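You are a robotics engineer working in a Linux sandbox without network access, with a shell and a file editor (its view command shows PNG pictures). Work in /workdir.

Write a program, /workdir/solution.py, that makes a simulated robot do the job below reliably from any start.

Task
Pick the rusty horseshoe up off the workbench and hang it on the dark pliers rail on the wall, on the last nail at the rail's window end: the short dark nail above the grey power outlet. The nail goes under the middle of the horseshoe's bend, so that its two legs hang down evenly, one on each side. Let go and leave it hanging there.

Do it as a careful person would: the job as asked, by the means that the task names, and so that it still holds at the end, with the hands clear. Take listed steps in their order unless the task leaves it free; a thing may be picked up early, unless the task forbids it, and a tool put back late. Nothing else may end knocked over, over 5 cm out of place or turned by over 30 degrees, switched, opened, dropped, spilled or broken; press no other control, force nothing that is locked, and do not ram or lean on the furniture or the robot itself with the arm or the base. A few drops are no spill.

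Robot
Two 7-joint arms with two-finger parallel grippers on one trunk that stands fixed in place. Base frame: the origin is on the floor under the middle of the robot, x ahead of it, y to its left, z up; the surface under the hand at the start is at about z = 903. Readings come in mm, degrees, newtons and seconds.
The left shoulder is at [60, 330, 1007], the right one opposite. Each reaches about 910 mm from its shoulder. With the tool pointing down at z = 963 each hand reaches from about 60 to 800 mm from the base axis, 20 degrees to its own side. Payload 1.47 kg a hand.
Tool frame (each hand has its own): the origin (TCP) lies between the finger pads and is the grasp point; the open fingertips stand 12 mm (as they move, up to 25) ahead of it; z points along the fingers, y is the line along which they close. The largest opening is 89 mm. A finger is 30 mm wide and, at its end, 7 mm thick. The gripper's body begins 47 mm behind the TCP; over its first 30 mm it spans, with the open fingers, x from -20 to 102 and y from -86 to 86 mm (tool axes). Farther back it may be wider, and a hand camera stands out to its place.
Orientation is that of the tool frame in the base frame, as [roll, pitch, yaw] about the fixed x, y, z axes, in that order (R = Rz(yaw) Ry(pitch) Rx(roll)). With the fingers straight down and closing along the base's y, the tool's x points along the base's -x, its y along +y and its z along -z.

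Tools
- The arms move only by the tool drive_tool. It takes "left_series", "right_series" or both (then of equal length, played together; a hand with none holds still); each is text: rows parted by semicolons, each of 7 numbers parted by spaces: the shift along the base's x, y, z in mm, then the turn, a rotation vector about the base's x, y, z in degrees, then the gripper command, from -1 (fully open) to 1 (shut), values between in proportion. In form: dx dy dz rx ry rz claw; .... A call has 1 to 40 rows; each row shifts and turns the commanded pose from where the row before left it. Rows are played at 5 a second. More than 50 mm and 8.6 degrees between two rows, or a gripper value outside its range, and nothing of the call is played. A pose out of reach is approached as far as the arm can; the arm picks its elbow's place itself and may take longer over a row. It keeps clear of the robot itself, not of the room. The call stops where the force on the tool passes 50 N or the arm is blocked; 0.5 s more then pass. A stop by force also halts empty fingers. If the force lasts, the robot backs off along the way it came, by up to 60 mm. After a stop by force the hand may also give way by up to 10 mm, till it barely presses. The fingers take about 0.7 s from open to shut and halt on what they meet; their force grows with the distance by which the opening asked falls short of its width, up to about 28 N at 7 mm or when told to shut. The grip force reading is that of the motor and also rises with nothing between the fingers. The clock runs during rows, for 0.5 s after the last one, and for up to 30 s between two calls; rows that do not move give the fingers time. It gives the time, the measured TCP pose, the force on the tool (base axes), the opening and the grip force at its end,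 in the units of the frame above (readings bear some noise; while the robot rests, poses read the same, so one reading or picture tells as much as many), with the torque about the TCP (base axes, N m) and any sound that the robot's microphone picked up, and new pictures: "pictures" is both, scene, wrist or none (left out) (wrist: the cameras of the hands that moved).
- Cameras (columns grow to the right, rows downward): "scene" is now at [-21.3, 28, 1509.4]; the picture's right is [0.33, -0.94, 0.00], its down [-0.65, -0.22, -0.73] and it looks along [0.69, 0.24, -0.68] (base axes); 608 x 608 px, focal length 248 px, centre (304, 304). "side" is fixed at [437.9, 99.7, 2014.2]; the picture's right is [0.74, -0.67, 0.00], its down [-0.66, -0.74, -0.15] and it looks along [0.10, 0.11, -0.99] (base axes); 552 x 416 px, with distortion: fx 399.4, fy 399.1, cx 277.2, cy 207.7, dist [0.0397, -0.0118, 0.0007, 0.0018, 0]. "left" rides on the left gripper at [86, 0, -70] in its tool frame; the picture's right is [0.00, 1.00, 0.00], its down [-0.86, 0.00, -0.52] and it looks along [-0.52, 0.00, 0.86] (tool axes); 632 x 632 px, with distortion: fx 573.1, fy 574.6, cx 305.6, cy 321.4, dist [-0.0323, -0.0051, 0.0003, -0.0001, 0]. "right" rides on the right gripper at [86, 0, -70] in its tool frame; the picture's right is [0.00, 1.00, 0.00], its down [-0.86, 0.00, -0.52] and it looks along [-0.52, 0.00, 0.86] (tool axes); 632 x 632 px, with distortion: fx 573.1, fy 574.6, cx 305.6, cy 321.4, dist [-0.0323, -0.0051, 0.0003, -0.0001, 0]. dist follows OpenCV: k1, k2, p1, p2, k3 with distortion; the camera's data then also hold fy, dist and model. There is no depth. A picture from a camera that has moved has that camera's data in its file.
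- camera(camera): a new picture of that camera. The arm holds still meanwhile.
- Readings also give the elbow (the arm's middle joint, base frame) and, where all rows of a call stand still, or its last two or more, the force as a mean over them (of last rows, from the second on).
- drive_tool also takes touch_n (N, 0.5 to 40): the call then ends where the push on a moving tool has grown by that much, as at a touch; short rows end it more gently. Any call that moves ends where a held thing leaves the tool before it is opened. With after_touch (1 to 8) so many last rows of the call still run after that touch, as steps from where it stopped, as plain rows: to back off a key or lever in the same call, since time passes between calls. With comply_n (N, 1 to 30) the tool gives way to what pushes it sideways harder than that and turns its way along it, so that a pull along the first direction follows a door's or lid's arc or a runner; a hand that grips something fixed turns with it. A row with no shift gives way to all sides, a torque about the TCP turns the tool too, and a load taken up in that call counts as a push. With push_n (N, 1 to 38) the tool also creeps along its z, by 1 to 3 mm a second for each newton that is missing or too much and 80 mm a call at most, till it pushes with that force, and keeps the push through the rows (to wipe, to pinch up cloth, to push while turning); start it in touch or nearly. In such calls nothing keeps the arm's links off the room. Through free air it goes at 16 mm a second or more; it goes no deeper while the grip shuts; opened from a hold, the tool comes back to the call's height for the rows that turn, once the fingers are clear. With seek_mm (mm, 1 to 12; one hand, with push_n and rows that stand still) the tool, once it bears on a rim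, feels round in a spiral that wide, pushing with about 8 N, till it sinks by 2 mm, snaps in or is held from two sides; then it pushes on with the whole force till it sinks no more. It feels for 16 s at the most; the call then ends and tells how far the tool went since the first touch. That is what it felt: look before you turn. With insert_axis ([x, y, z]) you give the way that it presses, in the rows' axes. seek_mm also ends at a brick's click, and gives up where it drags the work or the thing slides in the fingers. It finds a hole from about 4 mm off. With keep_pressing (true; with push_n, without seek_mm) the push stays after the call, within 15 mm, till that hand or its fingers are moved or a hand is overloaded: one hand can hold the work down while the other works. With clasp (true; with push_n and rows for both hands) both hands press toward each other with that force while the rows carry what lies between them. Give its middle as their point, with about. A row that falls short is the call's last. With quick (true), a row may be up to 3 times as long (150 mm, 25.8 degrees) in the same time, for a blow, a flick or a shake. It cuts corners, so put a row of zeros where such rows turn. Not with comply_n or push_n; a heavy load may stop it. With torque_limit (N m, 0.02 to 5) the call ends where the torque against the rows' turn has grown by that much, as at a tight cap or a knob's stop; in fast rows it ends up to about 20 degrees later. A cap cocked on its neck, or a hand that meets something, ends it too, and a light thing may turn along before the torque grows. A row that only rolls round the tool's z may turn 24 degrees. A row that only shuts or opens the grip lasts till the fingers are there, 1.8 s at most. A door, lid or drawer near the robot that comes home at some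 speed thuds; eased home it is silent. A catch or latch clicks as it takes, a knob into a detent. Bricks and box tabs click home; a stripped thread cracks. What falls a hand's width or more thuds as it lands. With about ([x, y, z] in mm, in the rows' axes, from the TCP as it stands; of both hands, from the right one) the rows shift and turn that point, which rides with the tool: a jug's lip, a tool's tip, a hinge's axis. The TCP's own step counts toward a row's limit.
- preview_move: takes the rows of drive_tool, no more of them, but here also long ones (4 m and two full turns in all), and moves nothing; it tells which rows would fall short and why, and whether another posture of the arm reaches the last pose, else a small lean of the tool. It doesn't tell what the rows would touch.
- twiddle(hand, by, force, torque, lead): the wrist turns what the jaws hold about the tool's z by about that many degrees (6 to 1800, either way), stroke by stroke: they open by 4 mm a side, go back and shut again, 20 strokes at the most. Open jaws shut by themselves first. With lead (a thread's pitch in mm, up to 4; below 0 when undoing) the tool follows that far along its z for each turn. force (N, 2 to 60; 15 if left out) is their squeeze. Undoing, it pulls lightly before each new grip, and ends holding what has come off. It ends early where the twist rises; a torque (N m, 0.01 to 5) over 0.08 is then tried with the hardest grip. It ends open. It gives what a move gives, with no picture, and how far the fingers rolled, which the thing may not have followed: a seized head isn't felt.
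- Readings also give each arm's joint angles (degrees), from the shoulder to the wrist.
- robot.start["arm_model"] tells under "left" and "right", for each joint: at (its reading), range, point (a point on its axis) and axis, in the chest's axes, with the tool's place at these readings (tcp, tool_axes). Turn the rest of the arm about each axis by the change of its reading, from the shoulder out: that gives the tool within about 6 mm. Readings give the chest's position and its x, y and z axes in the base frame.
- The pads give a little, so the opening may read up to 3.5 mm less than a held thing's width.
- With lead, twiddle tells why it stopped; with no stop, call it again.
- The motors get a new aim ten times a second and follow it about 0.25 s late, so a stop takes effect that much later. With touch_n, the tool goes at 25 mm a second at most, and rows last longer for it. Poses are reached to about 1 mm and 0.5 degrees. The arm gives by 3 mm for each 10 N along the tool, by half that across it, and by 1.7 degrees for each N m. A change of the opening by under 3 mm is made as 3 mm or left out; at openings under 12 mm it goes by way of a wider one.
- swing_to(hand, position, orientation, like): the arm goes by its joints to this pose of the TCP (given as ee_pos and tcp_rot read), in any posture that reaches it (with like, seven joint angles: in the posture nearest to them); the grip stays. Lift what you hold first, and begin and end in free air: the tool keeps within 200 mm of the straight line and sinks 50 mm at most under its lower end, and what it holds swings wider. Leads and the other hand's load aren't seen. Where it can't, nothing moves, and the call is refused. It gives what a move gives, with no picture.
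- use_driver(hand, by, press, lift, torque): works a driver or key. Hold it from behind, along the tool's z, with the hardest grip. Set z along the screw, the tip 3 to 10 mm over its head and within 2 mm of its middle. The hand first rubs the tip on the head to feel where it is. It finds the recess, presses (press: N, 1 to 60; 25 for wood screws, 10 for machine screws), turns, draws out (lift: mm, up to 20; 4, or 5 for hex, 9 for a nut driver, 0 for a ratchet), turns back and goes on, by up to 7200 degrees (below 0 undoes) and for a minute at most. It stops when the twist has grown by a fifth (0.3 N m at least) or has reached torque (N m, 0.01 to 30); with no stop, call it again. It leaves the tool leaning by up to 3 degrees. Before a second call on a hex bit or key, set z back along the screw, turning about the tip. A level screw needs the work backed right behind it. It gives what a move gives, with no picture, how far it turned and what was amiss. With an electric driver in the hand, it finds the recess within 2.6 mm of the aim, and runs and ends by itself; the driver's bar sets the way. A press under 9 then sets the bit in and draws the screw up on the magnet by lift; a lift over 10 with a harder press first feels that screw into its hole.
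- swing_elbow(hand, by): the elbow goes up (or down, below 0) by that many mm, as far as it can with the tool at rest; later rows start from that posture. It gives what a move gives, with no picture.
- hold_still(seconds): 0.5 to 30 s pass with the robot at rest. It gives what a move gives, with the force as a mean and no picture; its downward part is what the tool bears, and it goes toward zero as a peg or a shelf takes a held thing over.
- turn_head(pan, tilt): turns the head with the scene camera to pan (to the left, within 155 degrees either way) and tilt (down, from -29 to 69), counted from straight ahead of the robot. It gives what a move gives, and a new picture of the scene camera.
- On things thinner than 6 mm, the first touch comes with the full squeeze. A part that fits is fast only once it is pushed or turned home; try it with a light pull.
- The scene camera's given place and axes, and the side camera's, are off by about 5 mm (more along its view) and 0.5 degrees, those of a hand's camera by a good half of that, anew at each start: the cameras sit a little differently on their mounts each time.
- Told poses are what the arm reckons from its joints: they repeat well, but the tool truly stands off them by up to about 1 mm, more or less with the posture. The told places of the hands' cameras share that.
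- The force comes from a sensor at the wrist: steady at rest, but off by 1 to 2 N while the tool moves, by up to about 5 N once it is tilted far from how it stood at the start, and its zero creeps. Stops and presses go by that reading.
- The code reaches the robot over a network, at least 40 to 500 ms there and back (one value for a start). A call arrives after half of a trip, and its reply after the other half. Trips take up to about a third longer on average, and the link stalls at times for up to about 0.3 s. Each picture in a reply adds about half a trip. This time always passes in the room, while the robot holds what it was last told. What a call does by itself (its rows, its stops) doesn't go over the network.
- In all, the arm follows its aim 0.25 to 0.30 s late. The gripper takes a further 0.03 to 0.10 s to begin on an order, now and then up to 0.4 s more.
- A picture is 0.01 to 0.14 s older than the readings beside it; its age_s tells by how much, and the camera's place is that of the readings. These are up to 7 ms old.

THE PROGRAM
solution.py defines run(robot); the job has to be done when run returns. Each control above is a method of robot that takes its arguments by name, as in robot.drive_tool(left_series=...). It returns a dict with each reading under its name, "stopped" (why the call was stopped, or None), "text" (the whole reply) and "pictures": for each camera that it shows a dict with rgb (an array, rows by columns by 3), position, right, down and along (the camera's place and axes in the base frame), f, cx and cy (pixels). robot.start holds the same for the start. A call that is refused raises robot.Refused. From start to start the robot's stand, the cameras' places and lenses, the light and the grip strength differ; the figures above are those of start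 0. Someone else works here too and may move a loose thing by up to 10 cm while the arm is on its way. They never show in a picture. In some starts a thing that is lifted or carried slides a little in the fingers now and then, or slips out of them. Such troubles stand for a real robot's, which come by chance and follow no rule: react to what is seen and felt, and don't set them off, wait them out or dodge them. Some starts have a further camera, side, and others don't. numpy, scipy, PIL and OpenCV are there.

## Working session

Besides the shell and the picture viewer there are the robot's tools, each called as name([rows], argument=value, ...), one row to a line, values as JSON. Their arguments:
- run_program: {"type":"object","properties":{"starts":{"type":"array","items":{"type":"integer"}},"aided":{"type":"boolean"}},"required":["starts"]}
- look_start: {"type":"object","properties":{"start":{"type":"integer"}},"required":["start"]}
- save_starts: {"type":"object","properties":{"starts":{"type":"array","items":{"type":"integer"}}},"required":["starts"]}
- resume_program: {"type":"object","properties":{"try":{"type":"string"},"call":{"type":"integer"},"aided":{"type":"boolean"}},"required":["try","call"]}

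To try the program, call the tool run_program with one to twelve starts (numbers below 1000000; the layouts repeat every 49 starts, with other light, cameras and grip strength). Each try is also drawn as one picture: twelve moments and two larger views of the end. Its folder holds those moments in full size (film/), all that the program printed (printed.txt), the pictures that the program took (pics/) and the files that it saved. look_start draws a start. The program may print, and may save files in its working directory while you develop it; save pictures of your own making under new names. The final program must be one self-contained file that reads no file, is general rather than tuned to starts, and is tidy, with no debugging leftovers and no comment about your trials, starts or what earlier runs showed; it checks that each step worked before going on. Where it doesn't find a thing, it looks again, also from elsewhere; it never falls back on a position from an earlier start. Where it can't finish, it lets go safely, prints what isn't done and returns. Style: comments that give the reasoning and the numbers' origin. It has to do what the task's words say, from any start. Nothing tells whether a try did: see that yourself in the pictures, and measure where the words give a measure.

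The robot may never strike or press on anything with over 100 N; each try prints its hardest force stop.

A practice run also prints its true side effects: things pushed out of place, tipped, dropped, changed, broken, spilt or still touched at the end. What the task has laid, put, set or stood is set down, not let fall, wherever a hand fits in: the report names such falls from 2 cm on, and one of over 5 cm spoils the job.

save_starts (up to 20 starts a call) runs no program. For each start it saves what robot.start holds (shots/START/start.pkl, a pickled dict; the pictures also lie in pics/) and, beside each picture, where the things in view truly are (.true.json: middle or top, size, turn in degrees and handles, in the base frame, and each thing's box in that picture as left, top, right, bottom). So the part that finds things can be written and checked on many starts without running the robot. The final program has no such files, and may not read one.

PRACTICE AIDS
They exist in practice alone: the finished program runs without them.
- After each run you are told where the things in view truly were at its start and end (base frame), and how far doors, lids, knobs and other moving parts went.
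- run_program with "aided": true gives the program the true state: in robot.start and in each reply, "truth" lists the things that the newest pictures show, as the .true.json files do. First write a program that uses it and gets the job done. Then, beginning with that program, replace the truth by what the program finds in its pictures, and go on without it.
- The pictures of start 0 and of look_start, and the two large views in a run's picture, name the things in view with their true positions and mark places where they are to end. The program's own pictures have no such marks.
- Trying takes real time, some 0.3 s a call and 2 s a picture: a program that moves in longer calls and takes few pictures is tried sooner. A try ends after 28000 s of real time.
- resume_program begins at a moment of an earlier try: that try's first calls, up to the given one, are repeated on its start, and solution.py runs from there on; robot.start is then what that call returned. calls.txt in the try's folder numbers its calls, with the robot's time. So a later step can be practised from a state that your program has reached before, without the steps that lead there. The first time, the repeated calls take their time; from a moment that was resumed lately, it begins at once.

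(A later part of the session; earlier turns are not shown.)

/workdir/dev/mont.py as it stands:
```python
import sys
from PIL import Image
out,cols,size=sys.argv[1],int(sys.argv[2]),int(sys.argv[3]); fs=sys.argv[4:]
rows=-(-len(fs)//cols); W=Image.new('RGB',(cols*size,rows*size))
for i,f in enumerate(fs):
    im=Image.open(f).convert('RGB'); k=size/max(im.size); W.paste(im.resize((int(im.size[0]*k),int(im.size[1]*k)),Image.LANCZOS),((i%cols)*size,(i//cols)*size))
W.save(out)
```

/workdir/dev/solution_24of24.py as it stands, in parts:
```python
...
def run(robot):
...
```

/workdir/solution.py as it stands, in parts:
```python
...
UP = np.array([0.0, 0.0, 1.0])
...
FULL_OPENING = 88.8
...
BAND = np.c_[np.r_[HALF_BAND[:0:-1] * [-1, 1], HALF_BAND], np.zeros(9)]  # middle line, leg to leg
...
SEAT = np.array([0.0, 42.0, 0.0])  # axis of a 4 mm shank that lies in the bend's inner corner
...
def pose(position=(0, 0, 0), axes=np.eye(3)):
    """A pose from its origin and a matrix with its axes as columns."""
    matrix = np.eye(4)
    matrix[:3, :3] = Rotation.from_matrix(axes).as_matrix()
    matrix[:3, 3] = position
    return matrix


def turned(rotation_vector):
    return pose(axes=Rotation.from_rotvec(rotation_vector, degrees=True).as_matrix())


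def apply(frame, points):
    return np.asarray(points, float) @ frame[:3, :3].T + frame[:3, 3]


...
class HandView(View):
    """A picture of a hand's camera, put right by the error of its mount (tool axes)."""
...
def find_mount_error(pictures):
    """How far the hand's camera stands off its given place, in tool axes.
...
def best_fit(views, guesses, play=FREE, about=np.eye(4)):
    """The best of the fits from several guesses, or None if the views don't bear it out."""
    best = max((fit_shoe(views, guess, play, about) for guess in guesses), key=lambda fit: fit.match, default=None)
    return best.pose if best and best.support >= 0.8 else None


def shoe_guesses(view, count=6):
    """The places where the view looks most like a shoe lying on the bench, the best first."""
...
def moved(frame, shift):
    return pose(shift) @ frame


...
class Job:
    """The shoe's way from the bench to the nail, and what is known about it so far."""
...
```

run_program(starts=[1007,2345,7777,12001,31415,54321,86420,123456,271828,500003,777001,999998])

```text
start 1007: the program ran to its end; ended at 113 s after 57 calls; force stops 0; side effects: none; picture: runs/043_start1007/film.png
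truly, at the start (base frame, mm): horseshoe middle [365.0, 198.0, 907.0], turned -90.0 degrees; pincers nail top [884.0, 250.0, 1215.0], turned -90.0 degrees; jar lid middle [558.0, -91.0, 999.0], turned -90.0 degrees; rivet box middle [344.0, 33.0, 922.0], turned -94.0 degrees; jar middle [558.0, -91.0, 953.0], turned -90.0 degrees; flashlight button middle [534.0, 105.0, 953.0], slid to -0.0 (shut 0.0, open 3.0); jar lid middle [638.0, -16.0, 974.0], turned -90.0 degrees; flashlight middle [526.0, 72.0, 927.0], turned -104.0 degrees; jar middle [638.0, -16.0, 940.0], turned -90.0 degrees
truly, at the end (base frame, mm): horseshoe middle [877.0, 249.0, 1172.0], turned 33.0 degrees; pincers nail top [884.0, 250.0, 1215.0], turned -90.0 degrees; flashlight button middle [534.0, 105.0, 953.0], slid to -0.0 (shut 0.0, open 3.0); flashlight middle [526.0, 72.0, 927.0], turned -104.0 degrees; jar lid middle [638.0, -16.0, 974.0], turned -90.0 degrees; rubber glove middle [602.0, 429.0, 916.0]; work lamp middle [912.0, 165.0, 1209.0], turned -90.0 degrees; rubber glove middle [382.0, 400.0, 915.0]; combination pliers middle [890.0, 407.0, 1175.0], turned 77.0 degrees; jar middle [638.0, -16.0, 940.0], turned -90.0 degrees; jar lid middle [558.0, -91.0, 999.0], turned -90.0 degrees; purple pliers jaw middle [890.0, 427.0, 1170.0], turned to 0.0 degrees (shut 0.0, open 28.0); wooden dowel middle [688.0, 446.0, 909.0], turned -94.0 degrees; rivet box middle [344.0, 33.0, 922.0], turned -94.0 degrees; started nail middle [556.0, -350.0, 969.0], slid to 0.0 (shut 0.0, open 22.0); soccer ball middle [825.0, 461.0, 1001.0], turned -70.0 degrees
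truly, parts that move: flashlight button slides from 0 (shut) to 3 (open) mm: -0 at the start, -0 to -0 on the way, -0 at the end; purple pliers jaw turns from 0 (shut) to 28 (open) degrees: 0 at the start, 0 to 0 on the way, 0 at the end; third grey pliers jaw turns from 0 (shut) to 28 (open) degrees: 0 at the start, 0 to 0 on the way, 0 at the end; second red pliers jaw turns from 0 (shut) to 28 (open) degrees: 0.2 at the start, 0.2 to 0.2 on the way, 0.2 at the end; started nail slides from 0 (shut) to 22 (open) mm: 0 at the start, 0 to 0 on the way, 0 at the end
The horseshoe hangs evenly on the nail.

start 2345: the program ran to its end; ended at 101 s after 52 calls; force stops 0; side effects: none; picture: runs/043_start2345/film.png
truly, at the start (base frame, mm): horseshoe middle [365.0, 148.0, 907.0], turned -90.0 degrees; pincers nail top [884.0, 200.0, 1215.0], turned -90.0 degrees; rivet box middle [344.0, -17.0, 922.0], turned -94.0 degrees; jar lid middle [558.0, -141.0, 999.0], turned -90.0 degrees; rubber glove middle [382.0, 350.0, 915.0]; flashlight button middle [534.0, 55.0, 953.0], slid to -0.0 (shut 0.0, open 3.0); jar middle [558.0, -141.0, 953.0], turned -90.0 degrees; flashlight middle [526.0, 22.0, 927.0], turned -104.0 degrees; jar lid middle [638.0, -66.0, 974.0], turned -90.0 degrees
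truly, at the end (base frame, mm): horseshoe middle [878.0, 200.0, 1171.0], turned 7.0 degrees; pincers nail top [884.0, 200.0, 1215.0], turned -90.0 degrees; flashlight middle [526.0, 22.0, 927.0], turned -104.0 degrees; rubber glove middle [602.0, 379.0, 916.0]; rubber glove middle [382.0, 350.0, 915.0]; jar lid middle [638.0, -66.0, 974.0], turned -90.0 degrees; combination pliers middle [890.0, 357.0, 1175.0], turned 77.0 degrees; work lamp middle [912.0, 115.0, 1209.0], turned -90.0 degrees; wooden dowel middle [688.0, 396.0, 909.0], turned -94.0 degrees; purple pliers jaw middle [890.0, 377.0, 1170.0], turned to 0.0 degrees (shut 0.0, open 28.0); jar middle [638.0, -66.0, 940.0], turned -90.0 degrees; jar lid middle [558.0, -141.0, 999.0], turned -90.0 degrees; soccer ball middle [825.0, 411.0, 1001.0], turned -70.0 degrees; rivet box middle [344.0, -17.0, 922.0], turned -94.0 degrees; slip-joint pliers middle [890.0, 442.0, 1173.0], turned 77.0 degrees; started nail middle [556.0, -400.0, 969.0], slid to 0.0 (shut 0.0, open 22.0)
truly, parts that move: flashlight button slides from 0 (shut) to 3 (open) mm: -0 at the start, -0 to -0 on the way, -0 at the end; purple pliers jaw turns from 0 (shut) to 28 (open) degrees: 0 at the start, 0 to 0 on the way, 0 at the end; third grey pliers jaw turns from 0 (shut) to 28 (open) degrees: 0 at the start, 0 to 0 on the way, 0 at the end; second red pliers jaw turns from 0 (shut) to 28 (open) degrees: 0.2 at the start, 0.2 to 0.2 on the way, 0.2 at the end; started nail slides from 0 (shut) to 22 (open) mm: 0 at the start, 0 to 0 on the way, 0 at the end
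The horseshoe hangs evenly on the nail.

start 7777: the program ran to its end; ended at 604 s after 335 calls; force stops 0; side effects: none; picture: runs/043_start7777/film.png
truly, at the start (base frame, mm): horseshoe middle [365.0, 148.0, 907.0], turned -90.0 degrees; pincers nail top [884.0, 200.0, 1215.0], turned -90.0 degrees; jar lid middle [558.0, -141.0, 999.0], turned -90.0 degrees; rivet box middle [344.0, -17.0, 922.0], turned -94.0 degrees; flashlight button middle [534.0, 55.0, 953.0], slid to -0.0 (shut 0.0, open 3.0); flashlight middle [526.0, 22.0, 927.0], turned -104.0 degrees; rubber glove middle [382.0, 350.0, 915.0]; jar middle [558.0, -141.0, 953.0], turned -90.0 degrees; jar lid middle [638.0, -66.0, 974.0], turned -90.0 degrees; jar middle [638.0, -66.0, 940.0], turned -90.0 degrees
truly, at the end (base frame, mm): horseshoe middle [880.0, 200.0, 1171.0], turned -111.0 degrees; pincers nail top [884.0, 200.0, 1215.0], turned -90.0 degrees; flashlight middle [539.0, 19.0, 927.0], turned -105.0 degrees; rubber glove middle [602.0, 379.0, 916.0]; rubber glove middle [382.0, 349.0, 915.0]; jar lid middle [638.0, -66.0, 974.0], turned -90.0 degrees; combination pliers middle [890.0, 357.0, 1175.0], turned 77.0 degrees; work lamp middle [912.0, 115.0, 1209.0], turned -90.0 degrees; wooden dowel middle [688.0, 396.0, 909.0], turned -94.0 degrees; purple pliers jaw middle [890.0, 377.0, 1170.0], turned to 0.0 degrees (shut 0.0, open 28.0); jar middle [638.0, -66.0, 940.0], turned -90.0 degrees; jar lid middle [558.0, -141.0, 999.0], turned -90.0 degrees; soccer ball middle [825.0, 411.0, 1001.0], turned -70.0 degrees; rivet box middle [344.0, -17.0, 922.0], turned -94.0 degrees; slip-joint pliers middle [890.0, 442.0, 1173.0], turned 77.0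 degrees; started nail middle [556.0, -400.0, 969.0], slid to 0.0 (shut 0.0, open 22.0)
truly, parts that move: flashlight button slides from 0 (shut) to 3 (open) mm: -0 at the start, -0 to -0 on the way, -0 at the end; purple pliers jaw turns from 0 (shut) to 28 (open) degrees: 0 at the start, 0 to 0 on the way, 0 at the end; third grey pliers jaw turns from 0 (shut) to 28 (open) degrees: 0 at the start, 0 to 0 on the way, 0 at the end; second red pliers jaw turns from 0 (shut) to 28 (open) degrees: 0.2 at the start, 0.2 to 0.2 on the way, 0.2 at the end; started nail slides from 0 (shut) to 22 (open) mm: 0 at the start, 0 to 0 on the way, 0 at the end
Setback: the shoe has slid too far in the fingers to be carried.
Setback: the shoe has slid too far in the fingers to be carried.
Setback: stopped in row 10 (left hand): the held thing left the tool; the commanded pose is now the measured one.
Setback: the shoe has slid too far in the fingers to be carried.
Setback: the shoe has slid too far in the fingers to be carried.
Setback: the shoe wasn't felt and seen to rest on the nail.
Setback: stopped in row 13 (left hand): the held thing left the tool; the commanded pose is now the measured one.
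Setback: the shoe has slid too far in the fingers to be carried.
Setback: the shoe has slid too far in the fingers to be carried.
Setback: stopped in row 9 (left hand): the held thing left the tool; the commanded pose is now the measured one.
The horseshoe hangs evenly on the nail.

start 12001: the program ran to its end; ended at 115 s after 62 calls; force stops 0; side effects: none; picture: runs/043_start12001/film.png
truly, at the start (base frame, mm): horseshoe middle [365.0, 149.0, 907.0], turned -90.0 degrees; pincers nail top [884.0, 200.0, 1215.0], turned -90.0 degrees; jar lid middle [558.0, -141.0, 999.0], turned -90.0 degrees; rivet box middle [344.0, -17.0, 922.0], turned -94.0 degrees; flashlight button middle [534.0, 56.0, 953.0], slid to -0.0 (shut 0.0, open 3.0); jar middle [558.0, -141.0, 953.0], turned -90.0 degrees; flashlight middle [526.0, 22.0, 927.0], turned -104.0 degrees; jar lid middle [638.0, -66.0, 974.0], turned -90.0 degrees; jar middle [638.0, -66.0, 940.0], turned -90.0 degrees; rubber glove middle [382.0, 350.0, 915.0]
truly, at the end (base frame, mm): horseshoe middle [880.0, 200.0, 1171.0], turned 30.0 degrees; pincers nail top [884.0, 200.0, 1215.0], turned -90.0 degrees; flashlight button middle [534.0, 56.0, 953.0], slid to -0.0 (shut 0.0, open 3.0); flashlight middle [526.0, 22.0, 927.0], turned -104.0 degrees; rubber glove middle [602.0, 379.0, 916.0]; rubber glove middle [382.0, 350.0, 915.0]; jar lid middle [638.0, -66.0, 974.0], turned -90.0 degrees; combination pliers middle [889.0, 357.0, 1175.0], turned 77.0 degrees; work lamp middle [912.0, 115.0, 1209.0], turned -90.0 degrees; wooden dowel middle [688.0, 396.0, 909.0], turned -94.0 degrees; purple pliers jaw middle [889.0, 377.0, 1170.0], turned to 0.0 degrees (shut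 0.0, open 28.0); jar middle [638.0, -66.0, 940.0], turned -90.0 degrees; jar lid middle [558.0, -141.0, 999.0], turned -90.0 degrees; soccer ball middle [825.0, 411.0, 1001.0], turned -70.0 degrees; rivet box middle [344.0, -17.0, 922.0], turned -94.0 degrees; slip-joint pliers middle [889.0, 442.0, 1173.0], turned 77.0 degrees
truly, parts that move: flashlight button slides from 0 (shut) to 3 (open) mm: -0 at the start, -0 to -0 on the way, -0 at the end; purple pliers jaw turns from 0 (shut) to 28 (open) degrees: 0 at the start, 0 to 0 on the way, 0 at the end; third grey pliers jaw turns from 0 (shut) to 28 (open) degrees: 0 at the start, 0 to 0 on the way, 0 at the end; second red pliers jaw turns from 0 (shut) to 28 (open) degrees: 0.2 at the start, 0.2 to 0.2 on the way, 0.2 at the end
The horseshoe hangs evenly on the nail.

start 31415: the program ran to its end; ended at 91 s after 53 calls; force stops 0; side effects: none; picture: runs/043_start31415/film.png
truly, at the start (base frame, mm): horseshoe middle [365.0, 198.0, 907.0], turned -90.0 degrees; pincers nail top [884.0, 250.0, 1215.0], turned -90.0 degrees; jar lid middle [558.0, -91.0, 999.0], turned -90.0 degrees; rivet box middle [344.0, 33.0, 922.0], turned -94.0 degrees; jar middle [558.0, -91.0, 953.0], turned -90.0 degrees; flashlight button middle [534.0, 105.0, 953.0], slid to -0.0 (shut 0.0, open 3.0); jar lid middle [638.0, -16.0, 974.0], turned -90.0 degrees; flashlight middle [526.0, 72.0, 927.0], turned -104.0 degrees; rubber glove middle [382.0, 400.0, 915.0]; jar middle [638.0, -16.0, 940.0], turned -90.0 degrees
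truly, at the end (base frame, mm): horseshoe middle [881.0, 250.0, 1171.0], turned -10.0 degrees; pincers nail top [884.0, 250.0, 1215.0], turned -90.0 degrees; flashlight button middle [534.0, 105.0, 953.0], slid to -0.0 (shut 0.0, open 3.0); flashlight middle [526.0, 72.0, 927.0], turned -104.0 degrees; jar lid middle [638.0, -16.0, 974.0], turned -90.0 degrees; rubber glove middle [602.0, 429.0, 916.0]; work lamp middle [912.0, 165.0, 1209.0], turned -90.0 degrees; rubber glove middle [382.0, 400.0, 915.0]; combination pliers middle [890.0, 407.0, 1175.0], turned 77.0 degrees; jar middle [638.0, -16.0, 940.0], turned -90.0 degrees; jar lid middle [558.0, -91.0, 999.0], turned -90.0 degrees; purple pliers jaw middle [890.0, 427.0, 1170.0], turned to 0.0 degrees (shut 0.0, open 28.0); wooden dowel middle [688.0, 446.0, 909.0], turned -94.0 degrees; rivet box middle [344.0, 33.0, 922.0], turned -94.0 degrees; soccer ball middle [825.0, 461.0, 1001.0], turned -70.0 degrees; started nail middle [556.0, -350.0, 969.0], slid to 0.0 (shut 0.0, open 22.0)
truly, parts that move: flashlight button slides from 0 (shut) to 3 (open) mm: -0 at the start, -0 to -0 on the way, -0 at the end; started nail slides from 0 (shut) to 22 (open) mm: 0 at the start, 0 to 0 on the way, 0 at the end; purple pliers jaw turns from 0 (shut) to 28 (open) degrees: 0 at the start, 0 to 0 on the way, 0 at the end; third grey pliers jaw turns from 0 (shut) to 28 (open) degrees: 0 at the start, 0 to 0 on the way, 0 at the end; second red pliers jaw turns from 0 (shut) to 28 (open) degrees: 0.2 at the start, 0.2 to 0.2 on the way, 0.2 at the end
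The horseshoe hangs evenly on the nail.

start 54321: the program ran to its end; ended at 109 s after 53 calls; force stops 0; side effects: none; picture: runs/043_start54321/film.png
truly, at the start (base frame, mm): horseshoe middle [365.0, 148.0, 907.0], turned -90.0 degrees; pincers nail top [884.0, 200.0, 1215.0], turned -90.0 degrees; jar lid middle [558.0, -141.0, 999.0], turned -90.0 degrees; rivet box middle [344.0, -17.0, 922.0], turned -94.0 degrees; flashlight button middle [534.0, 55.0, 953.0], slid to -0.0 (shut 0.0, open 3.0); jar middle [558.0, -141.0, 953.0], turned -90.0 degrees; flashlight middle [526.0, 22.0, 927.0], turned -104.0 degrees; rubber glove middle [382.0, 350.0, 915.0]; jar lid middle [638.0, -66.0, 974.0], turned -90.0 degrees; jar middle [638.0, -66.0, 940.0], turned -90.0 degrees
truly, at the end (base frame, mm): horseshoe middle [880.0, 200.0, 1171.0], turned -128.0 degrees; pincers nail top [884.0, 200.0, 1215.0], turned -90.0 degrees; flashlight middle [526.0, 22.0, 927.0], turned -104.0 degrees; rubber glove middle [602.0, 379.0, 916.0]; rubber glove middle [382.0, 350.0, 915.0]; jar lid middle [638.0, -66.0, 974.0], turned -90.0 degrees; combination pliers middle [890.0, 357.0, 1175.0], turned 77.0 degrees; work lamp middle [912.0, 115.0, 1209.0], turned -90.0 degrees; wooden dowel middle [688.0, 396.0, 909.0], turned -94.0 degrees; purple pliers jaw middle [890.0, 377.0, 1170.0], turned to 0.0 degrees (shut 0.0, open 28.0); jar middle [638.0, -66.0, 940.0], turned -90.0 degrees; jar lid middle [558.0, -141.0, 999.0], turned -90.0 degrees; soccer ball middle [825.0, 411.0, 1001.0], turned -70.0 degrees; rivet box middle [344.0, -17.0, 922.0], turned -94.0 degrees; slip-joint pliers middle [890.0, 442.0, 1173.0], turned 77.0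 degrees; started nail middle [556.0, -400.0, 969.0], slid to 0.0 (shut 0.0, open 22.0)
truly, parts that move: flashlight button slides from 0 (shut) to 3 (open) mm: -0 at the start, -0 to -0 on the way, -0 at the end; purple pliers jaw turns from 0 (shut) to 28 (open) degrees: 0 at the start, 0 to 0 on the way, 0 at the end; third grey pliers jaw turns from 0 (shut) to 28 (open) degrees: 0 at the start, 0 to 0 on the way, 0 at the end; second red pliers jaw turns from 0 (shut) to 28 (open) degrees: 0.2 at the start, 0.2 to 0.2 on the way, 0.2 at the end; started nail slides from 0 (shut) to 22 (open) mm: 0 at the start, 0 to 0 on the way, 0 at the end
The horseshoe hangs evenly on the nail.

start 86420: the program ran to its end; ended at 94 s after 53 calls; force stops 0; side effects: none; picture: runs/043_start86420/film.png
truly, at the start (base frame, mm): horseshoe middle [365.0, 148.0, 907.0], turned -90.0 degrees; pincers nail top [884.0, 200.0, 1215.0], turned -90.0 degrees; jar lid middle [558.0, -141.0, 999.0], turned -90.0 degrees; rivet box middle [344.0, -17.0, 922.0], turned -94.0 degrees; flashlight button middle [534.0, 55.0, 953.0], slid to -0.0 (shut 0.0, open 3.0); jar middle [558.0, -141.0, 953.0], turned -90.0 degrees; rubber glove middle [382.0, 350.0, 915.0]; flashlight middle [526.0, 22.0, 927.0], turned -104.0 degrees; jar lid middle [638.0, -66.0, 974.0], turned -90.0 degrees; jar middle [638.0, -66.0, 940.0], turned -90.0 degrees
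truly, at the end (base frame, mm): horseshoe middle [880.0, 200.0, 1171.0], turned -1.0 degrees; pincers nail top [884.0, 200.0, 1215.0], turned -90.0 degrees; flashlight middle [526.0, 22.0, 927.0], turned -104.0 degrees; rubber glove middle [602.0, 379.0, 916.0]; rubber glove middle [382.0, 350.0, 915.0]; jar lid middle [638.0, -66.0, 974.0], turned -90.0 degrees; combination pliers middle [890.0, 357.0, 1175.0], turned 77.0 degrees; work lamp middle [912.0, 115.0, 1209.0], turned -90.0 degrees; wooden dowel middle [688.0, 396.0, 909.0], turned -94.0 degrees; purple pliers jaw middle [890.0, 377.0, 1170.0], turned to 0.0 degrees (shut 0.0, open 28.0); jar middle [638.0, -66.0, 940.0], turned -90.0 degrees; jar lid middle [558.0, -141.0, 999.0], turned -90.0 degrees; soccer ball middle [825.0, 411.0, 1001.0], turned -70.0 degrees; rivet box middle [344.0, -17.0, 922.0], turned -94.0 degrees; slip-joint pliers middle [890.0, 442.0, 1173.0], turned 77.0 degrees; started nail middle [556.0, -400.0, 969.0], slid to 0.0 (shut 0.0, open 22.0)
truly, parts that move: flashlight button slides from 0 (shut) to 3 (open) mm: -0 at the start, -0 to -0 on the way, -0 at the end; started nail slides from 0 (shut) to 22 (open) mm: 0 at the start, 0 to 0 on the way, 0 at the end; purple pliers jaw turns from 0 (shut) to 28 (open) degrees: 0 at the start, 0 to 0 on the way, 0 at the end; third grey pliers jaw turns from 0 (shut) to 28 (open) degrees: 0 at the start, 0 to 0 on the way, 0 at the end; second red pliers jaw turns from 0 (shut) to 28 (open) degrees: 0.2 at the start, 0.2 to 0.2 on the way, 0.2 at the end
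The horseshoe hangs evenly on the nail.

start 123456: the program ran to its end; ended at 104 s after 60 calls; force stops 0; side effects: none; picture: runs/043_start123456/film.png
truly, at the start (base frame, mm): horseshoe middle [365.0, 98.0, 907.0], turned -90.0 degrees; pincers nail top [884.0, 150.0, 1215.0], turned -90.0 degrees; rivet box middle [344.0, -67.0, 922.0], turned -94.0 degrees; jar lid middle [558.0, -191.0, 999.0], turned -90.0 degrees; flashlight button middle [534.0, 5.0, 953.0], slid to -0.0 (shut 0.0, open 3.0); rubber glove middle [382.0, 300.0, 915.0]; flashlight middle [526.0, -28.0, 927.0], turned -104.0 degrees; jar middle [558.0, -191.0, 953.0], turned -90.0 degrees
truly, at the end (base frame, mm): horseshoe middle [887.0, 150.0, 1171.0], turned -175.0 degrees; pincers nail top [884.0, 150.0, 1215.0], turned -90.0 degrees; flashlight button middle [534.0, 5.0, 953.0], slid to -0.0 (shut 0.0, open 3.0); flashlight middle [526.0, -28.0, 927.0], turned -104.0 degrees; rubber glove middle [602.0, 329.0, 916.0]; rubber glove middle [382.0, 300.0, 915.0]; wooden dowel middle [688.0, 346.0, 909.0], turned -94.0 degrees; combination pliers middle [890.0, 307.0, 1175.0], turned 77.0 degrees; jar lid middle [638.0, -116.0, 974.0], turned -90.0 degrees; purple pliers jaw middle [890.0, 327.0, 1170.0], turned to 0.0 degrees (shut 0.0, open 28.0); work lamp middle [912.0, 65.0, 1209.0], turned -90.0 degrees; jar lid middle [558.0, -191.0, 999.0], turned -90.0 degrees; soccer ball middle [825.0, 361.0, 1001.0], turned -70.0 degrees; jar middle [638.0, -116.0, 940.0], turned -90.0 degrees; slip-joint pliers middle [890.0, 392.0, 1173.0], turned 77.0 degrees; rivet box middle [344.0, -67.0, 922.0], turned -94.0 degrees
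truly, parts that move: flashlight button slides from 0 (shut) to 3 (open) mm: -0 at the start, -0 to -0 on the way, -0 at the end; purple pliers jaw turns from 0 (shut) to 28 (open) degrees: 0 at the start, 0 to 0 on the way, 0 at the end; third grey pliers jaw turns from 0 (shut) to 28 (open) degrees: 0 at the start, 0 to 0 on the way, 0 at the end
The horseshoe hangs evenly on the nail.

start 271828: the program ran to its end; ended at 94 s after 53 calls; force stops 0; side effects: none; picture: runs/043_start271828/film.png
truly, at the start (base frame, mm): horseshoe middle [365.0, 98.0, 907.0], turned -90.0 degrees; pincers nail top [884.0, 150.0, 1215.0], turned -90.0 degrees; rivet box middle [344.0, -67.0, 922.0], turned -94.0 degrees; rubber glove middle [382.0, 300.0, 915.0]; jar lid middle [558.0, -191.0, 999.0], turned -90.0 degrees; flashlight button middle [534.0, 5.0, 953.0], slid to -0.0 (shut 0.0, open 3.0); flashlight middle [526.0, -28.0, 927.0], turned -104.0 degrees; jar middle [558.0, -191.0, 953.0], turned -90.0 degrees
truly, at the end (base frame, mm): horseshoe middle [877.0, 150.0, 1171.0], turned 11.0 degrees; pincers nail top [884.0, 150.0, 1215.0], turned -90.0 degrees; flashlight button middle [534.0, 5.0, 953.0], slid to -0.0 (shut 0.0, open 3.0); flashlight middle [526.0, -28.0, 927.0], turned -104.0 degrees; rubber glove middle [602.0, 329.0, 916.0]; rubber glove middle [382.0, 300.0, 915.0]; combination pliers middle [890.0, 307.0, 1175.0], turned 77.0 degrees; wooden dowel middle [688.0, 346.0, 909.0], turned -94.0 degrees; jar lid middle [638.0, -116.0, 974.0], turned -90.0 degrees; purple pliers jaw middle [890.0, 327.0, 1170.0], turned to 0.0 degrees (shut 0.0, open 28.0); work lamp middle [912.0, 65.0, 1209.0], turned -90.0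 degrees; jar lid middle [558.0, -191.0, 999.0], turned -90.0 degrees; soccer ball middle [825.0, 361.0, 1001.0], turned -70.0 degrees; jar middle [638.0, -116.0, 940.0], turned -90.0 degrees; slip-joint pliers middle [890.0, 392.0, 1173.0], turned 77.0 degrees; rivet box middle [344.0, -67.0, 922.0], turned -94.0 degrees
truly, parts that move: flashlight button slides from 0 (shut) to 3 (open) mm: -0 at the start, -0 to -0 on the way, -0 at the end; started nail slides from 0 (shut) to 22 (open) mm: 0 at the start, 0 to 0 on the way, 0 at the end; purple pliers jaw turns from 0 (shut) to 28 (open) degrees: 0 at the start, 0 to 0 on the way, 0 at the end; third grey pliers jaw turns from 0 (shut) to 28 (open) degrees: 0 at the start, 0 to 0 on the way, 0 at the end; second red pliers jaw turns from 0 (shut) to 28 (open) degrees: 0.2 at the start, 0.2 to 0.2 on the way, 0.2 at the end
The horseshoe hangs evenly on the nail.

start 500003: the program ran to its end; ended at 98 s after 53 calls; force stops 0; side effects: none; picture: runs/043_start500003/film.png
truly, at the start (base frame, mm): horseshoe middle [365.0, 98.0, 907.0], turned -90.0 degrees; pincers nail top [884.0, 150.0, 1215.0], turned -90.0 degrees; rivet box middle [344.0, -67.0, 922.0], turned -94.0 degrees; rubber glove middle [382.0, 300.0, 915.0]; jar lid middle [558.0, -191.0, 999.0], turned -90.0 degrees; flashlight button middle [534.0, 5.0, 953.0], slid to -0.0 (shut 0.0, open 3.0); flashlight middle [526.0, -28.0, 927.0], turned -104.0 degrees; jar middle [558.0, -191.0, 953.0], turned -90.0 degrees
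truly, at the end (base frame, mm): horseshoe middle [880.0, 150.0, 1171.0], turned 164.0 degrees; pincers nail top [884.0, 150.0, 1215.0], turned -90.0 degrees; flashlight button middle [534.0, 5.0, 953.0], slid to -0.0 (shut 0.0, open 3.0); flashlight middle [526.0, -28.0, 927.0], turned -104.0 degrees; rubber glove middle [602.0, 329.0, 916.0]; rubber glove middle [382.0, 300.0, 915.0]; combination pliers middle [890.0, 307.0, 1175.0], turned 77.0 degrees; wooden dowel middle [688.0, 346.0, 909.0], turned -94.0 degrees; jar lid middle [638.0, -116.0, 974.0], turned -90.0 degrees; purple pliers jaw middle [890.0, 327.0, 1170.0], turned to 0.0 degrees (shut 0.0, open 28.0); work lamp middle [912.0, 65.0, 1209.0], turned -90.0 degrees; jar lid middle [558.0, -191.0, 999.0], turned -90.0 degrees; soccer ball middle [825.0, 361.0, 1001.0], turned -70.0 degrees; jar middle [638.0, -116.0, 940.0], turned -90.0 degrees; slip-joint pliers middle [890.0, 392.0, 1173.0], turned 77.0 degrees; rivet box middle [344.0, -67.0, 922.0], turned -94.0 degrees
truly, parts that move: flashlight button slides from 0 (shut) to 3 (open) mm: -0 at the start, -0 to -0 on the way, -0 at the end; purple pliers jaw turns from 0 (shut) to 28 (open) degrees: 0 at the start, 0 to 0 on the way, 0 at the end; third grey pliers jaw turns from 0 (shut) to 28 (open) degrees: 0 at the start, 0 to 0 on the way, 0 at the end; second red pliers jaw turns from 0 (shut) to 28 (open) degrees: 0.2 at the start, 0.2 to 0.2 on the way, 0.2 at the end
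The horseshoe hangs evenly on the nail.

start 777001: the program ran to its end; ended at 109 s after 54 calls; force stops 0; side effects: none; picture: runs/043_start777001/film.png
truly, at the start (base frame, mm): horseshoe middle [365.0, 148.0, 907.0], turned -90.0 degrees; pincers nail top [884.0, 200.0, 1215.0], turned -90.0 degrees; rivet box middle [344.0, -17.0, 922.0], turned -94.0 degrees; jar lid middle [558.0, -141.0, 999.0], turned -90.0 degrees; flashlight button middle [534.0, 55.0, 953.0], slid to -0.0 (shut 0.0, open 3.0); jar middle [558.0, -141.0, 953.0], turned -90.0 degrees; flashlight middle [526.0, 22.0, 927.0], turned -104.0 degrees; jar lid middle [638.0, -66.0, 974.0], turned -90.0 degrees
truly, at the end (base frame, mm): horseshoe middle [879.0, 200.0, 1171.0], turned -166.0 degrees; pincers nail top [884.0, 200.0, 1215.0], turned -90.0 degrees; flashlight middle [526.0, 22.0, 927.0], turned -104.0 degrees; rubber glove middle [602.0, 379.0, 916.0]; rubber glove middle [382.0, 350.0, 915.0]; jar lid middle [638.0, -66.0, 974.0], turned -90.0 degrees; work lamp middle [912.0, 115.0, 1209.0], turned -90.0 degrees; combination pliers middle [890.0, 357.0, 1175.0], turned 77.0 degrees; wooden dowel middle [688.0, 396.0, 909.0], turned -94.0 degrees; purple pliers jaw middle [890.0, 377.0, 1170.0], turned to 0.0 degrees (shut 0.0, open 28.0); jar middle [638.0, -66.0, 940.0], turned -90.0 degrees; jar lid middle [558.0, -141.0, 999.0], turned -90.0 degrees; soccer ball middle [825.0, 411.0, 1001.0], turned -70.0 degrees; rivet box middle [344.0, -17.0, 922.0], turned -94.0 degrees; slip-joint pliers middle [890.0, 442.0, 1173.0], turned 77.0 degrees; started nail middle [556.0, -400.0, 969.0], slid to 0.0 (shut 0.0, open 22.0)
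truly, parts that move: flashlight button slides from 0 (shut) to 3 (open) mm: -0 at the start, -0 to -0 on the way, -0 at the end; purple pliers jaw turns from 0 (shut) to 28 (open) degrees: 0 at the start, 0 to 0 on the way, 0 at the end; third grey pliers jaw turns from 0 (shut) to 28 (open) degrees: 0 at the start, 0 to 0 on the way, 0 at the end; second red pliers jaw turns from 0 (shut) to 28 (open) degrees: 0.2 at the start, 0.2 to 0.2 on the way, 0.2 at the end; started nail slides from 0 (shut) to 22 (open) mm: 0 at the start, 0 to 0 on the way, 0 at the end
The horseshoe hangs evenly on the nail.

start 999998: the program ran to its end; ended at 107 s after 53 calls; force stops 0; side effects: none; picture: runs/043_start999998/film.png
truly, at the start (base frame, mm): horseshoe middle [365.0, 198.0, 907.0], turned -90.0 degrees; pincers nail top [884.0, 250.0, 1215.0], turned -90.0 degrees; jar lid middle [558.0, -91.0, 999.0], turned -90.0 degrees; rivet box middle [344.0, 33.0, 922.0], turned -94.0 degrees; jar middle [558.0, -91.0, 953.0], turned -90.0 degrees; flashlight button middle [534.0, 105.0, 953.0], slid to -0.0 (shut 0.0, open 3.0); jar lid middle [638.0, -16.0, 974.0], turned -90.0 degrees; flashlight middle [526.0, 72.0, 927.0], turned -104.0 degrees; rubber glove middle [382.0, 400.0, 915.0]; jar middle [638.0, -16.0, 940.0], turned -90.0 degrees
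truly, at the end (base frame, mm): horseshoe middle [879.0, 250.0, 1171.0], turned 37.0 degrees; pincers nail top [884.0, 250.0, 1215.0], turned -90.0 degrees; flashlight button middle [534.0, 105.0, 953.0], slid to -0.0 (shut 0.0, open 3.0); flashlight middle [526.0, 72.0, 927.0], turned -104.0 degrees; jar lid middle [638.0, -16.0, 974.0], turned -90.0 degrees; rubber glove middle [602.0, 429.0, 916.0]; work lamp middle [912.0, 165.0, 1209.0], turned -90.0 degrees; rubber glove middle [382.0, 400.0, 915.0]; combination pliers middle [890.0, 407.0, 1175.0], turned 77.0 degrees; jar middle [638.0, -16.0, 940.0], turned -90.0 degrees; jar lid middle [558.0, -91.0, 999.0], turned -90.0 degrees; purple pliers jaw middle [890.0, 427.0, 1170.0], turned to 0.0 degrees (shut 0.0, open 28.0); wooden dowel middle [688.0, 446.0, 909.0], turned -94.0 degrees; rivet box middle [344.0, 33.0, 922.0], turned -94.0 degrees; soccer ball middle [825.0, 461.0, 1001.0], turned -70.0 degrees; started nail middle [556.0, -350.0, 969.0], slid to 0.0 (shut 0.0, open 22.0)
truly, parts that move: flashlight button slides from 0 (shut) to 3 (open) mm: -0 at the start, -0 to -0 on the way, -0 at the end; purple pliers jaw turns from 0 (shut) to 28 (open) degrees: 0 at the start, 0 to 0 on the way, 0 at the end; third grey pliers jaw turns from 0 (shut) to 28 (open) degrees: 0 at the start, 0 to 0 on the way, 0 at the end; second red pliers jaw turns from 0 (shut) to 28 (open) degrees: 0.2 at the start, 0.2 to 0.2 on the way, 0.2 at the end; started nail slides from 0 (shut) to 22 (open) mm: 0 at the start, 0 to 0 on the way, 0 at the end
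The horseshoe hangs evenly on the nail.
```

```bash
cd /workdir && python3 - <<'EOF'
import glob,subprocess
fs=[]
for r in ('043','036'):
    for d in sorted(glob.glob(f'runs/{r}_start*'), key=lambda d:int(d.split('start')[1])):
        fs.append(sorted(glob.glob(d+'/pics/*_left.png'))[-1])
subprocess.run(['python3','dev/mont.py','dev/m.png','6','250']+fs)
a=[sorted(glob.glob(f'runs/043_start{s}/pics/*_left.png'))[k] for s in (1007,123456) for k in (-2,-1)]
subprocess.run(['python3','dev/mont.py','dev/m2.png','2','500']+a)
EOF
```

```text
(no output)
```

View /workdir/dev/m.png

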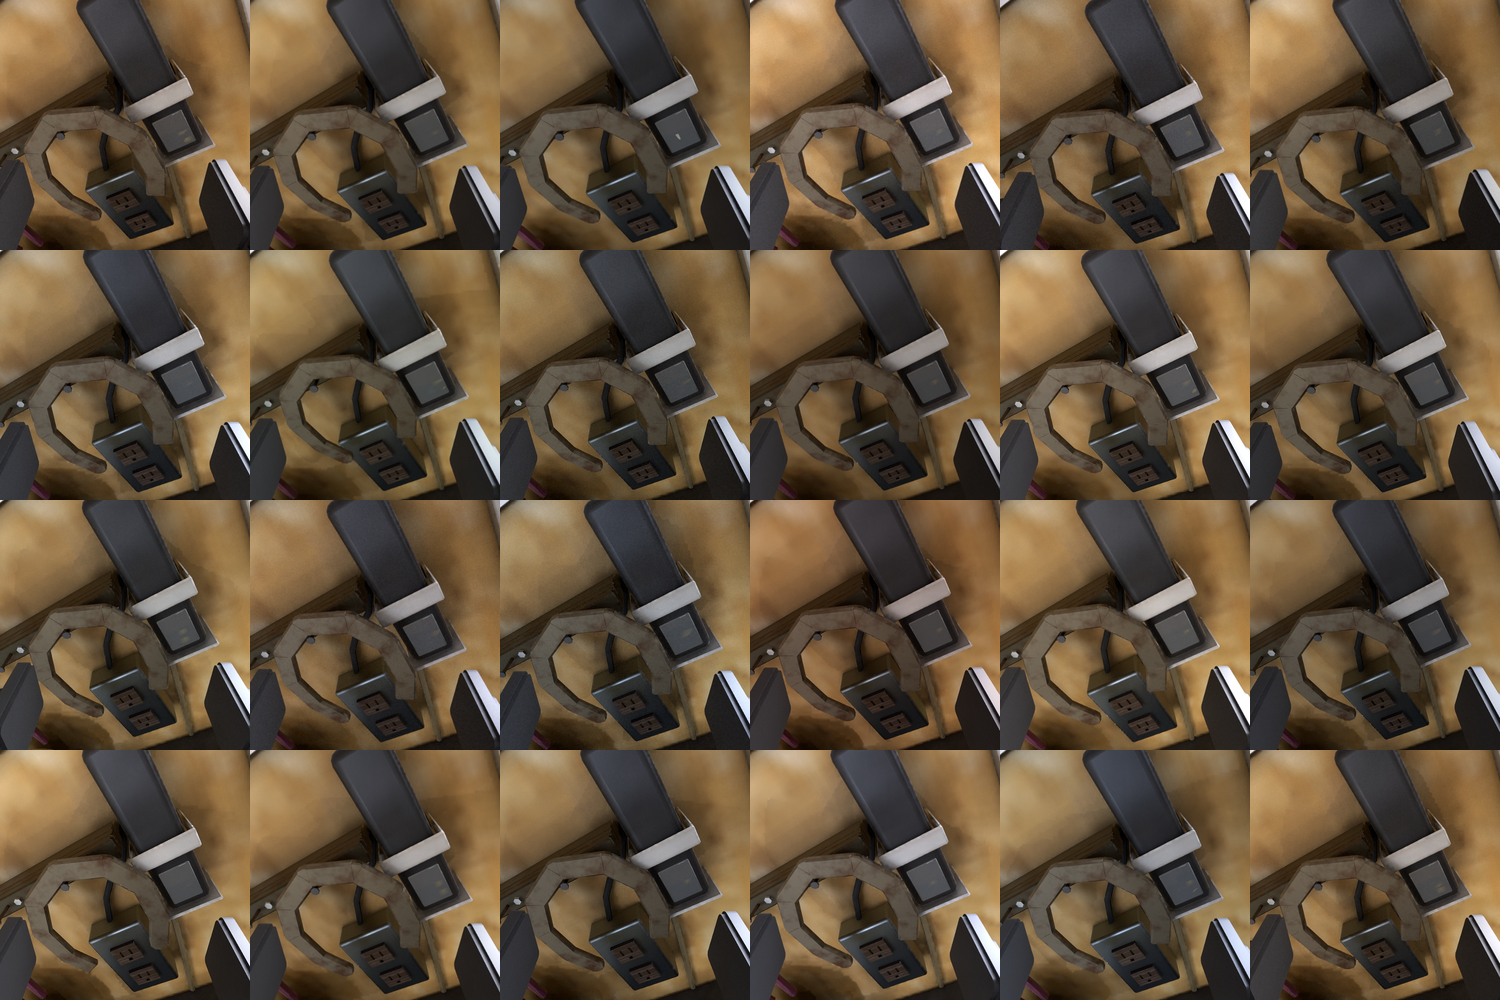

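View /workdir/dev/m2.png

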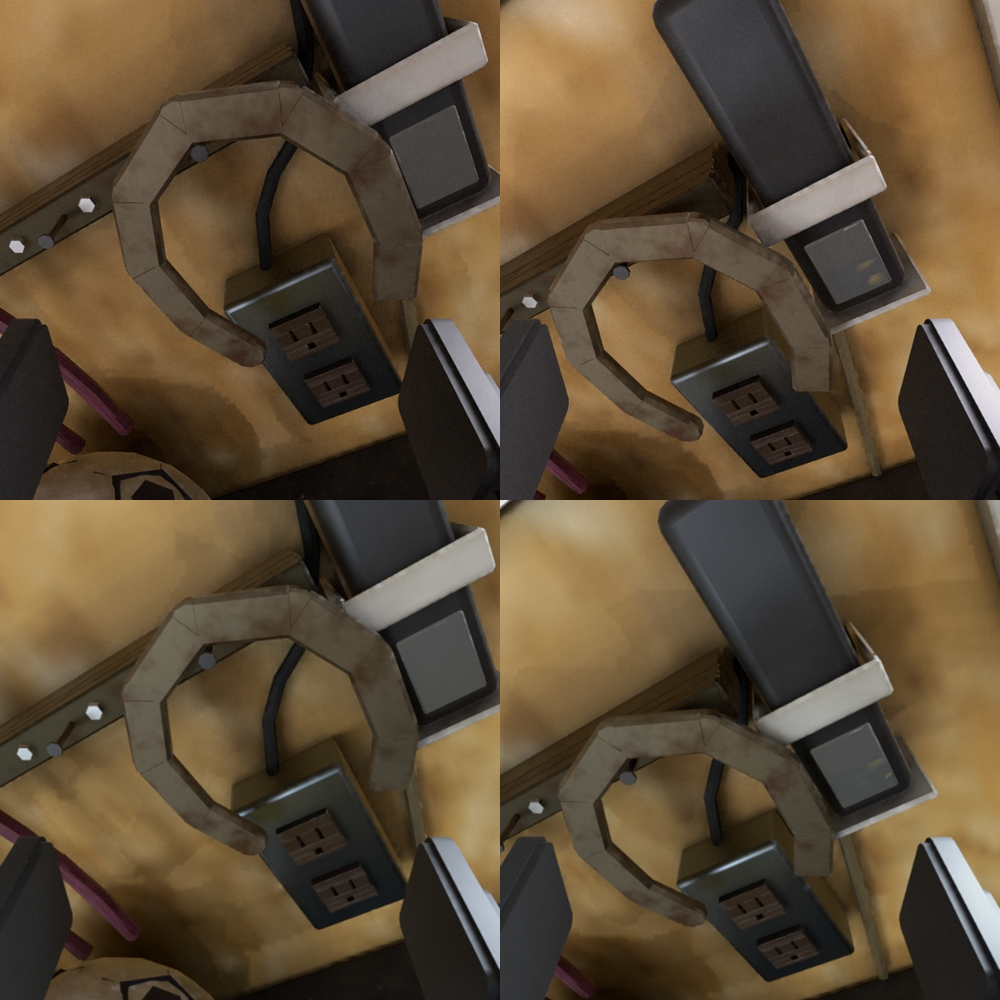

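```bash
cd /workdir && cat > dev/final.py <<'EOF'
import sys, json, glob, re, numpy as np
from PIL import Image
exec(open('/workdir/solution.py').read())
np.set_printoptions(precision=0,suppress=True)
def load(f):
    d=json.load(open(f[:-4]+'.json')); d['rgb']=np.array(Image.open(f).convert('RGB')); return d
res=[];drops=lays=0;nd=nl=ne=0
for d in sorted(glob.glob('runs/035_*')+glob.glob('runs/036_*')+glob.glob('runs/043_*')):
    fs=sorted(glob.glob(d+'/pics/*_left.png'))[1:]
    err=find_mount_error([load(f) for f in fs[:5]])
    vs=[HandView(load(f),FULL_OPENING,err) for f in fs[-2:]]
    y=round((vs[0].eye[1]+40)/50)*50
    nail=pose([872.3,y,1214.5],np.c_[[0,-1,0],[0,0,1],[-1,0,0]])
    s=best_fit(vs,[nail@pose(-SEAT-[0,0,8])])
    legs=apply(s,BAND[[0,-1]])[:,2]
    v=HandView(load(fs[6]),FULL_OPENING,err); b=best_fit([v],shoe_guesses(v))
    mv=None if b is None else np.hypot(b[0,3]-365,b[1,3]-(y-51.5))
    t=open(d+'/printed.txt').read(); a=t.count('left the tool'); l=t.count('slid too far')+t.count("wasn't felt")
    drops+=a; lays+=l; nd+=a>0; nl+=l>0; ne+=(a+l)>0
    res.append(abs(legs[0]-legs[1]))
    if mv is None or mv>10 or res[-1]>2: print(d,'moved',mv,'legs',res[-1])
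print(len(res),'max leg diff %.1f'%max(res),'drops',drops,'in',nd,'laydowns',lays,'in',nl,'either',ne)
EOF
python3 dev/final.py; md5sum solution.py runs/043_start1007/solution.py; grep -n -i -E "trial|start [0-9]|debug|open\(|truth|TODO" solution.py
```

```text
runs/043_start1007 moved 2.1383926102444737 legs 2.3469666932742257
36 max leg diff 2.3 drops 28 in 8 laydowns 20 in 6 either 8
b8e8b2f144dfb165e594cf9d9d0f58f9  solution.py
b8e8b2f144dfb165e594cf9d9d0f58f9  runs/043_start1007/solution.py
192:        trials = np.mgrid[(slice(-reach, reach, 61j),) * 3].reshape(3, -1).T
201:            score += np.interp(-trials @ across, offsets, strength)
202:        error = error + trials[score.argmax()]
```

```bash
cd /workdir && cat > dev/stale.py <<'EOF'

_search = Job.search_bench
_offsets = [(70, -60, 30), (-30, 20, -15), (12, 0, 0), (0, 6, 8)]
def _stale(self):
    shoe, points = _search(self)
    if _offsets and abs(self.nail[1, 3] - 200) < 20:
        x, y, a = _offsets.pop(0); print('   stale by', x, y, a)
        shoe = moved(shoe @ turned(a * UP), [x, y, 0])
    return shoe, points
Job.search_bench = _stale
EOF
cat src/p*.py dev/stale.py dev/trace.py > solution.py
```

```text
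(no output)
```

run_program(starts=[7,33], aided=true)

```text
start 7: the program ran to its end; ended at 184 s after 98 calls; force stops 0; side effects: none; picture: runs/044_start7/film.png
truly, at the start (base frame, mm): horseshoe middle [365.0, 98.0, 907.0], turned -90.0 degrees; pincers nail top [884.0, 150.0, 1215.0], turned -90.0 degrees; rivet box middle [344.0, -67.0, 922.0], turned -94.0 degrees; rubber glove middle [382.0, 300.0, 915.0]; flashlight button middle [534.0, 5.0, 953.0], slid to -0.0 (shut 0.0, open 3.0); jar lid middle [558.0, -191.0, 999.0], turned -90.0 degrees; flashlight middle [526.0, -28.0, 927.0], turned -104.0 degrees; jar middle [558.0, -191.0, 953.0], turned -90.0 degrees
truly, at the end (base frame, mm): horseshoe middle [879.0, 150.0, 1171.0], turned 107.0 degrees; pincers nail top [884.0, 150.0, 1215.0], turned -90.0 degrees; flashlight button middle [534.0, 5.0, 953.0], slid to -0.0 (shut 0.0, open 3.0); flashlight middle [526.0, -28.0, 927.0], turned -104.0 degrees; rubber glove middle [602.0, 329.0, 916.0]; rubber glove middle [382.0, 300.0, 915.0]; combination pliers middle [890.0, 307.0, 1175.0], turned 77.0 degrees; wooden dowel middle [688.0, 346.0, 909.0], turned -94.0 degrees; jar lid middle [638.0, -116.0, 974.0], turned -90.0 degrees; purple pliers jaw middle [890.0, 327.0, 1170.0], turned to 0.0 degrees (shut 0.0, open 28.0); work lamp middle [912.0, 65.0, 1209.0], turned -90.0 degrees; jar lid middle [558.0, -191.0, 999.0], turned -90.0 degrees; soccer ball middle [825.0, 361.0, 1001.0], turned -70.0 degrees; jar middle [638.0, -116.0, 940.0], turned -90.0 degrees; slip-joint pliers middle [890.0, 392.0, 1173.0], turned 77.0 degrees; rivet box middle [344.0, -67.0, 922.0], turned -94.0 degrees
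truly, parts that move: flashlight button slides from 0 (shut) to 3 (open) mm: -0 at the start, -0 to -0 on the way, -0 at the end; started nail slides from 0 (shut) to 22 (open) mm: 0 at the start, 0 to 0 on the way, 0 at the end; purple pliers jaw turns from 0 (shut) to 28 (open) degrees: 0 at the start, 0 to 0 on the way, 0 at the end; third grey pliers jaw turns from 0 (shut) to 28 (open) degrees: 0 at the start, 0 to 0 on the way, 0 at the end; second red pliers jaw turns from 0 (shut) to 28 (open) degrees: 0.2 at the start, 0.2 to 0.2 on the way, 0.2 at the end
   [15] nail [ 872.2  150.  1213.9] q [ 43.   4. -14. 127.  40. -48. -58.]
   [23] shoe at [364.9  97.4 907.3] yaw -90 tilt 1 grip hang
Setback: stopped in row 4 (left hand): the held thing left the tool; the commanded pose is now the measured one.
   [45] shoe at [367.2  98.  908.2] yaw -90 tilt 1 grip hang
Setback: stopped in row 8 (left hand): the held thing left the tool; the commanded pose is now the measured one.
   [67] shoe at [406.6 101.  907.7] yaw -99 tilt 1 grip hang
   [78] hold ok op 20.0 d 0.3 t 0  err [ 0.8  1.  -0.4]
   [80] hold ok op 20.0 d 5.9 t 1  err [ 1.3 -1.  -0.3]
   [83] hold ok op 20.0 d 6.0 t 2 [-3.   2.   0.6] err [ 1.1 -0.6  0.3]
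   [95] hangs [ 0.3 -0.1 -6.6] -0.5
The horseshoe hangs evenly on the nail.

start 33: the program ran to its end; ended at 138 s after 80 calls; force stops 0; side effects: none; picture: runs/044_start33/film.png
truly, at the start (base frame, mm): horseshoe middle [365.0, 148.0, 907.0], turned -90.0 degrees; pincers nail top [884.0, 200.0, 1215.0], turned -90.0 degrees; jar lid middle [558.0, -141.0, 999.0], turned -90.0 degrees; rivet box middle [344.0, -17.0, 922.0], turned -94.0 degrees; flashlight button middle [534.0, 55.0, 953.0], slid to -0.0 (shut 0.0, open 3.0); flashlight middle [526.0, 22.0, 927.0], turned -104.0 degrees; jar middle [558.0, -141.0, 953.0], turned -90.0 degrees; jar lid middle [638.0, -66.0, 974.0], turned -90.0 degrees; rubber glove middle [382.0, 350.0, 915.0]; jar middle [638.0, -66.0, 940.0], turned -90.0 degrees
truly, at the end (base frame, mm): horseshoe middle [881.0, 200.0, 1171.0], turned 0.0 degrees; pincers nail top [884.0, 200.0, 1215.0], turned -90.0 degrees; flashlight button middle [534.0, 55.0, 953.0], slid to -0.0 (shut 0.0, open 3.0); flashlight middle [526.0, 22.0, 927.0], turned -104.0 degrees; rubber glove middle [602.0, 379.0, 916.0]; rubber glove middle [382.0, 350.0, 915.0]; jar lid middle [638.0, -66.0, 974.0], turned -90.0 degrees; combination pliers middle [890.0, 357.0, 1175.0], turned 77.0 degrees; work lamp middle [912.0, 115.0, 1209.0], turned -90.0 degrees; wooden dowel middle [688.0, 396.0, 909.0], turned -94.0 degrees; purple pliers jaw middle [890.0, 377.0, 1170.0], turned to 0.0 degrees (shut 0.0, open 28.0); jar middle [638.0, -66.0, 940.0], turned -90.0 degrees; jar lid middle [558.0, -141.0, 999.0], turned -90.0 degrees; soccer ball middle [825.0, 411.0, 1001.0], turned -70.0 degrees; rivet box middle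 [344.0, -17.0, 922.0], turned -94.0 degrees; slip-joint pliers middle [890.0, 442.0, 1173.0], turned 77.0 degrees
truly, parts that move: flashlight button slides from 0 (shut) to 3 (open) mm: -0 at the start, -0 to -0 on the way, -0 at the end; purple pliers jaw turns from 0 (shut) to 28 (open) degrees: 0 at the start, 0 to 0 on the way, 0 at the end; third grey pliers jaw turns from 0 (shut) to 28 (open) degrees: 0 at the start, 0 to 0 on the way, 0 at the end; second red pliers jaw turns from 0 (shut) to 28 (open) degrees: 0.2 at the start, 0.2 to 0.2 on the way, 0.2 at the end
   [15] nail [ 873.5  200.  1214.3] q [ 14.  -1.   6. 133.  29. -45. -51.]
   stale by 70 -60 30
   [23] shoe at [436.1  87.  907.8] yaw -60 tilt 1 grip 2
Setback: the shoe is no longer where it was.
   stale by -30 20 -15
   [37] shoe at [336.1 167.  907.8] yaw -105 tilt 1 grip hang
Setback: the shoe is no longer where it was.
   stale by 12 0 0
   [51] shoe at [378.  146.7 906.9] yaw -90 tilt 1 grip hang
   [62] hold ok op 20.1 d 0.3 t 1  err [ 1.5  0.2 -0.5]
   [64] hold ok op 20.1 d 0.1 t 1  err [ 0.6 -0.1 -0.7]
   [67] hold ok op 20.1 d -0.9 t 1 [ 0.1 -0.5 -1.8] err [-0.2  0.4  0.8]
   [77] hangs [ 0.2  0.4 -8.4] -0.1
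The horseshoe hangs evenly on the nail.
```

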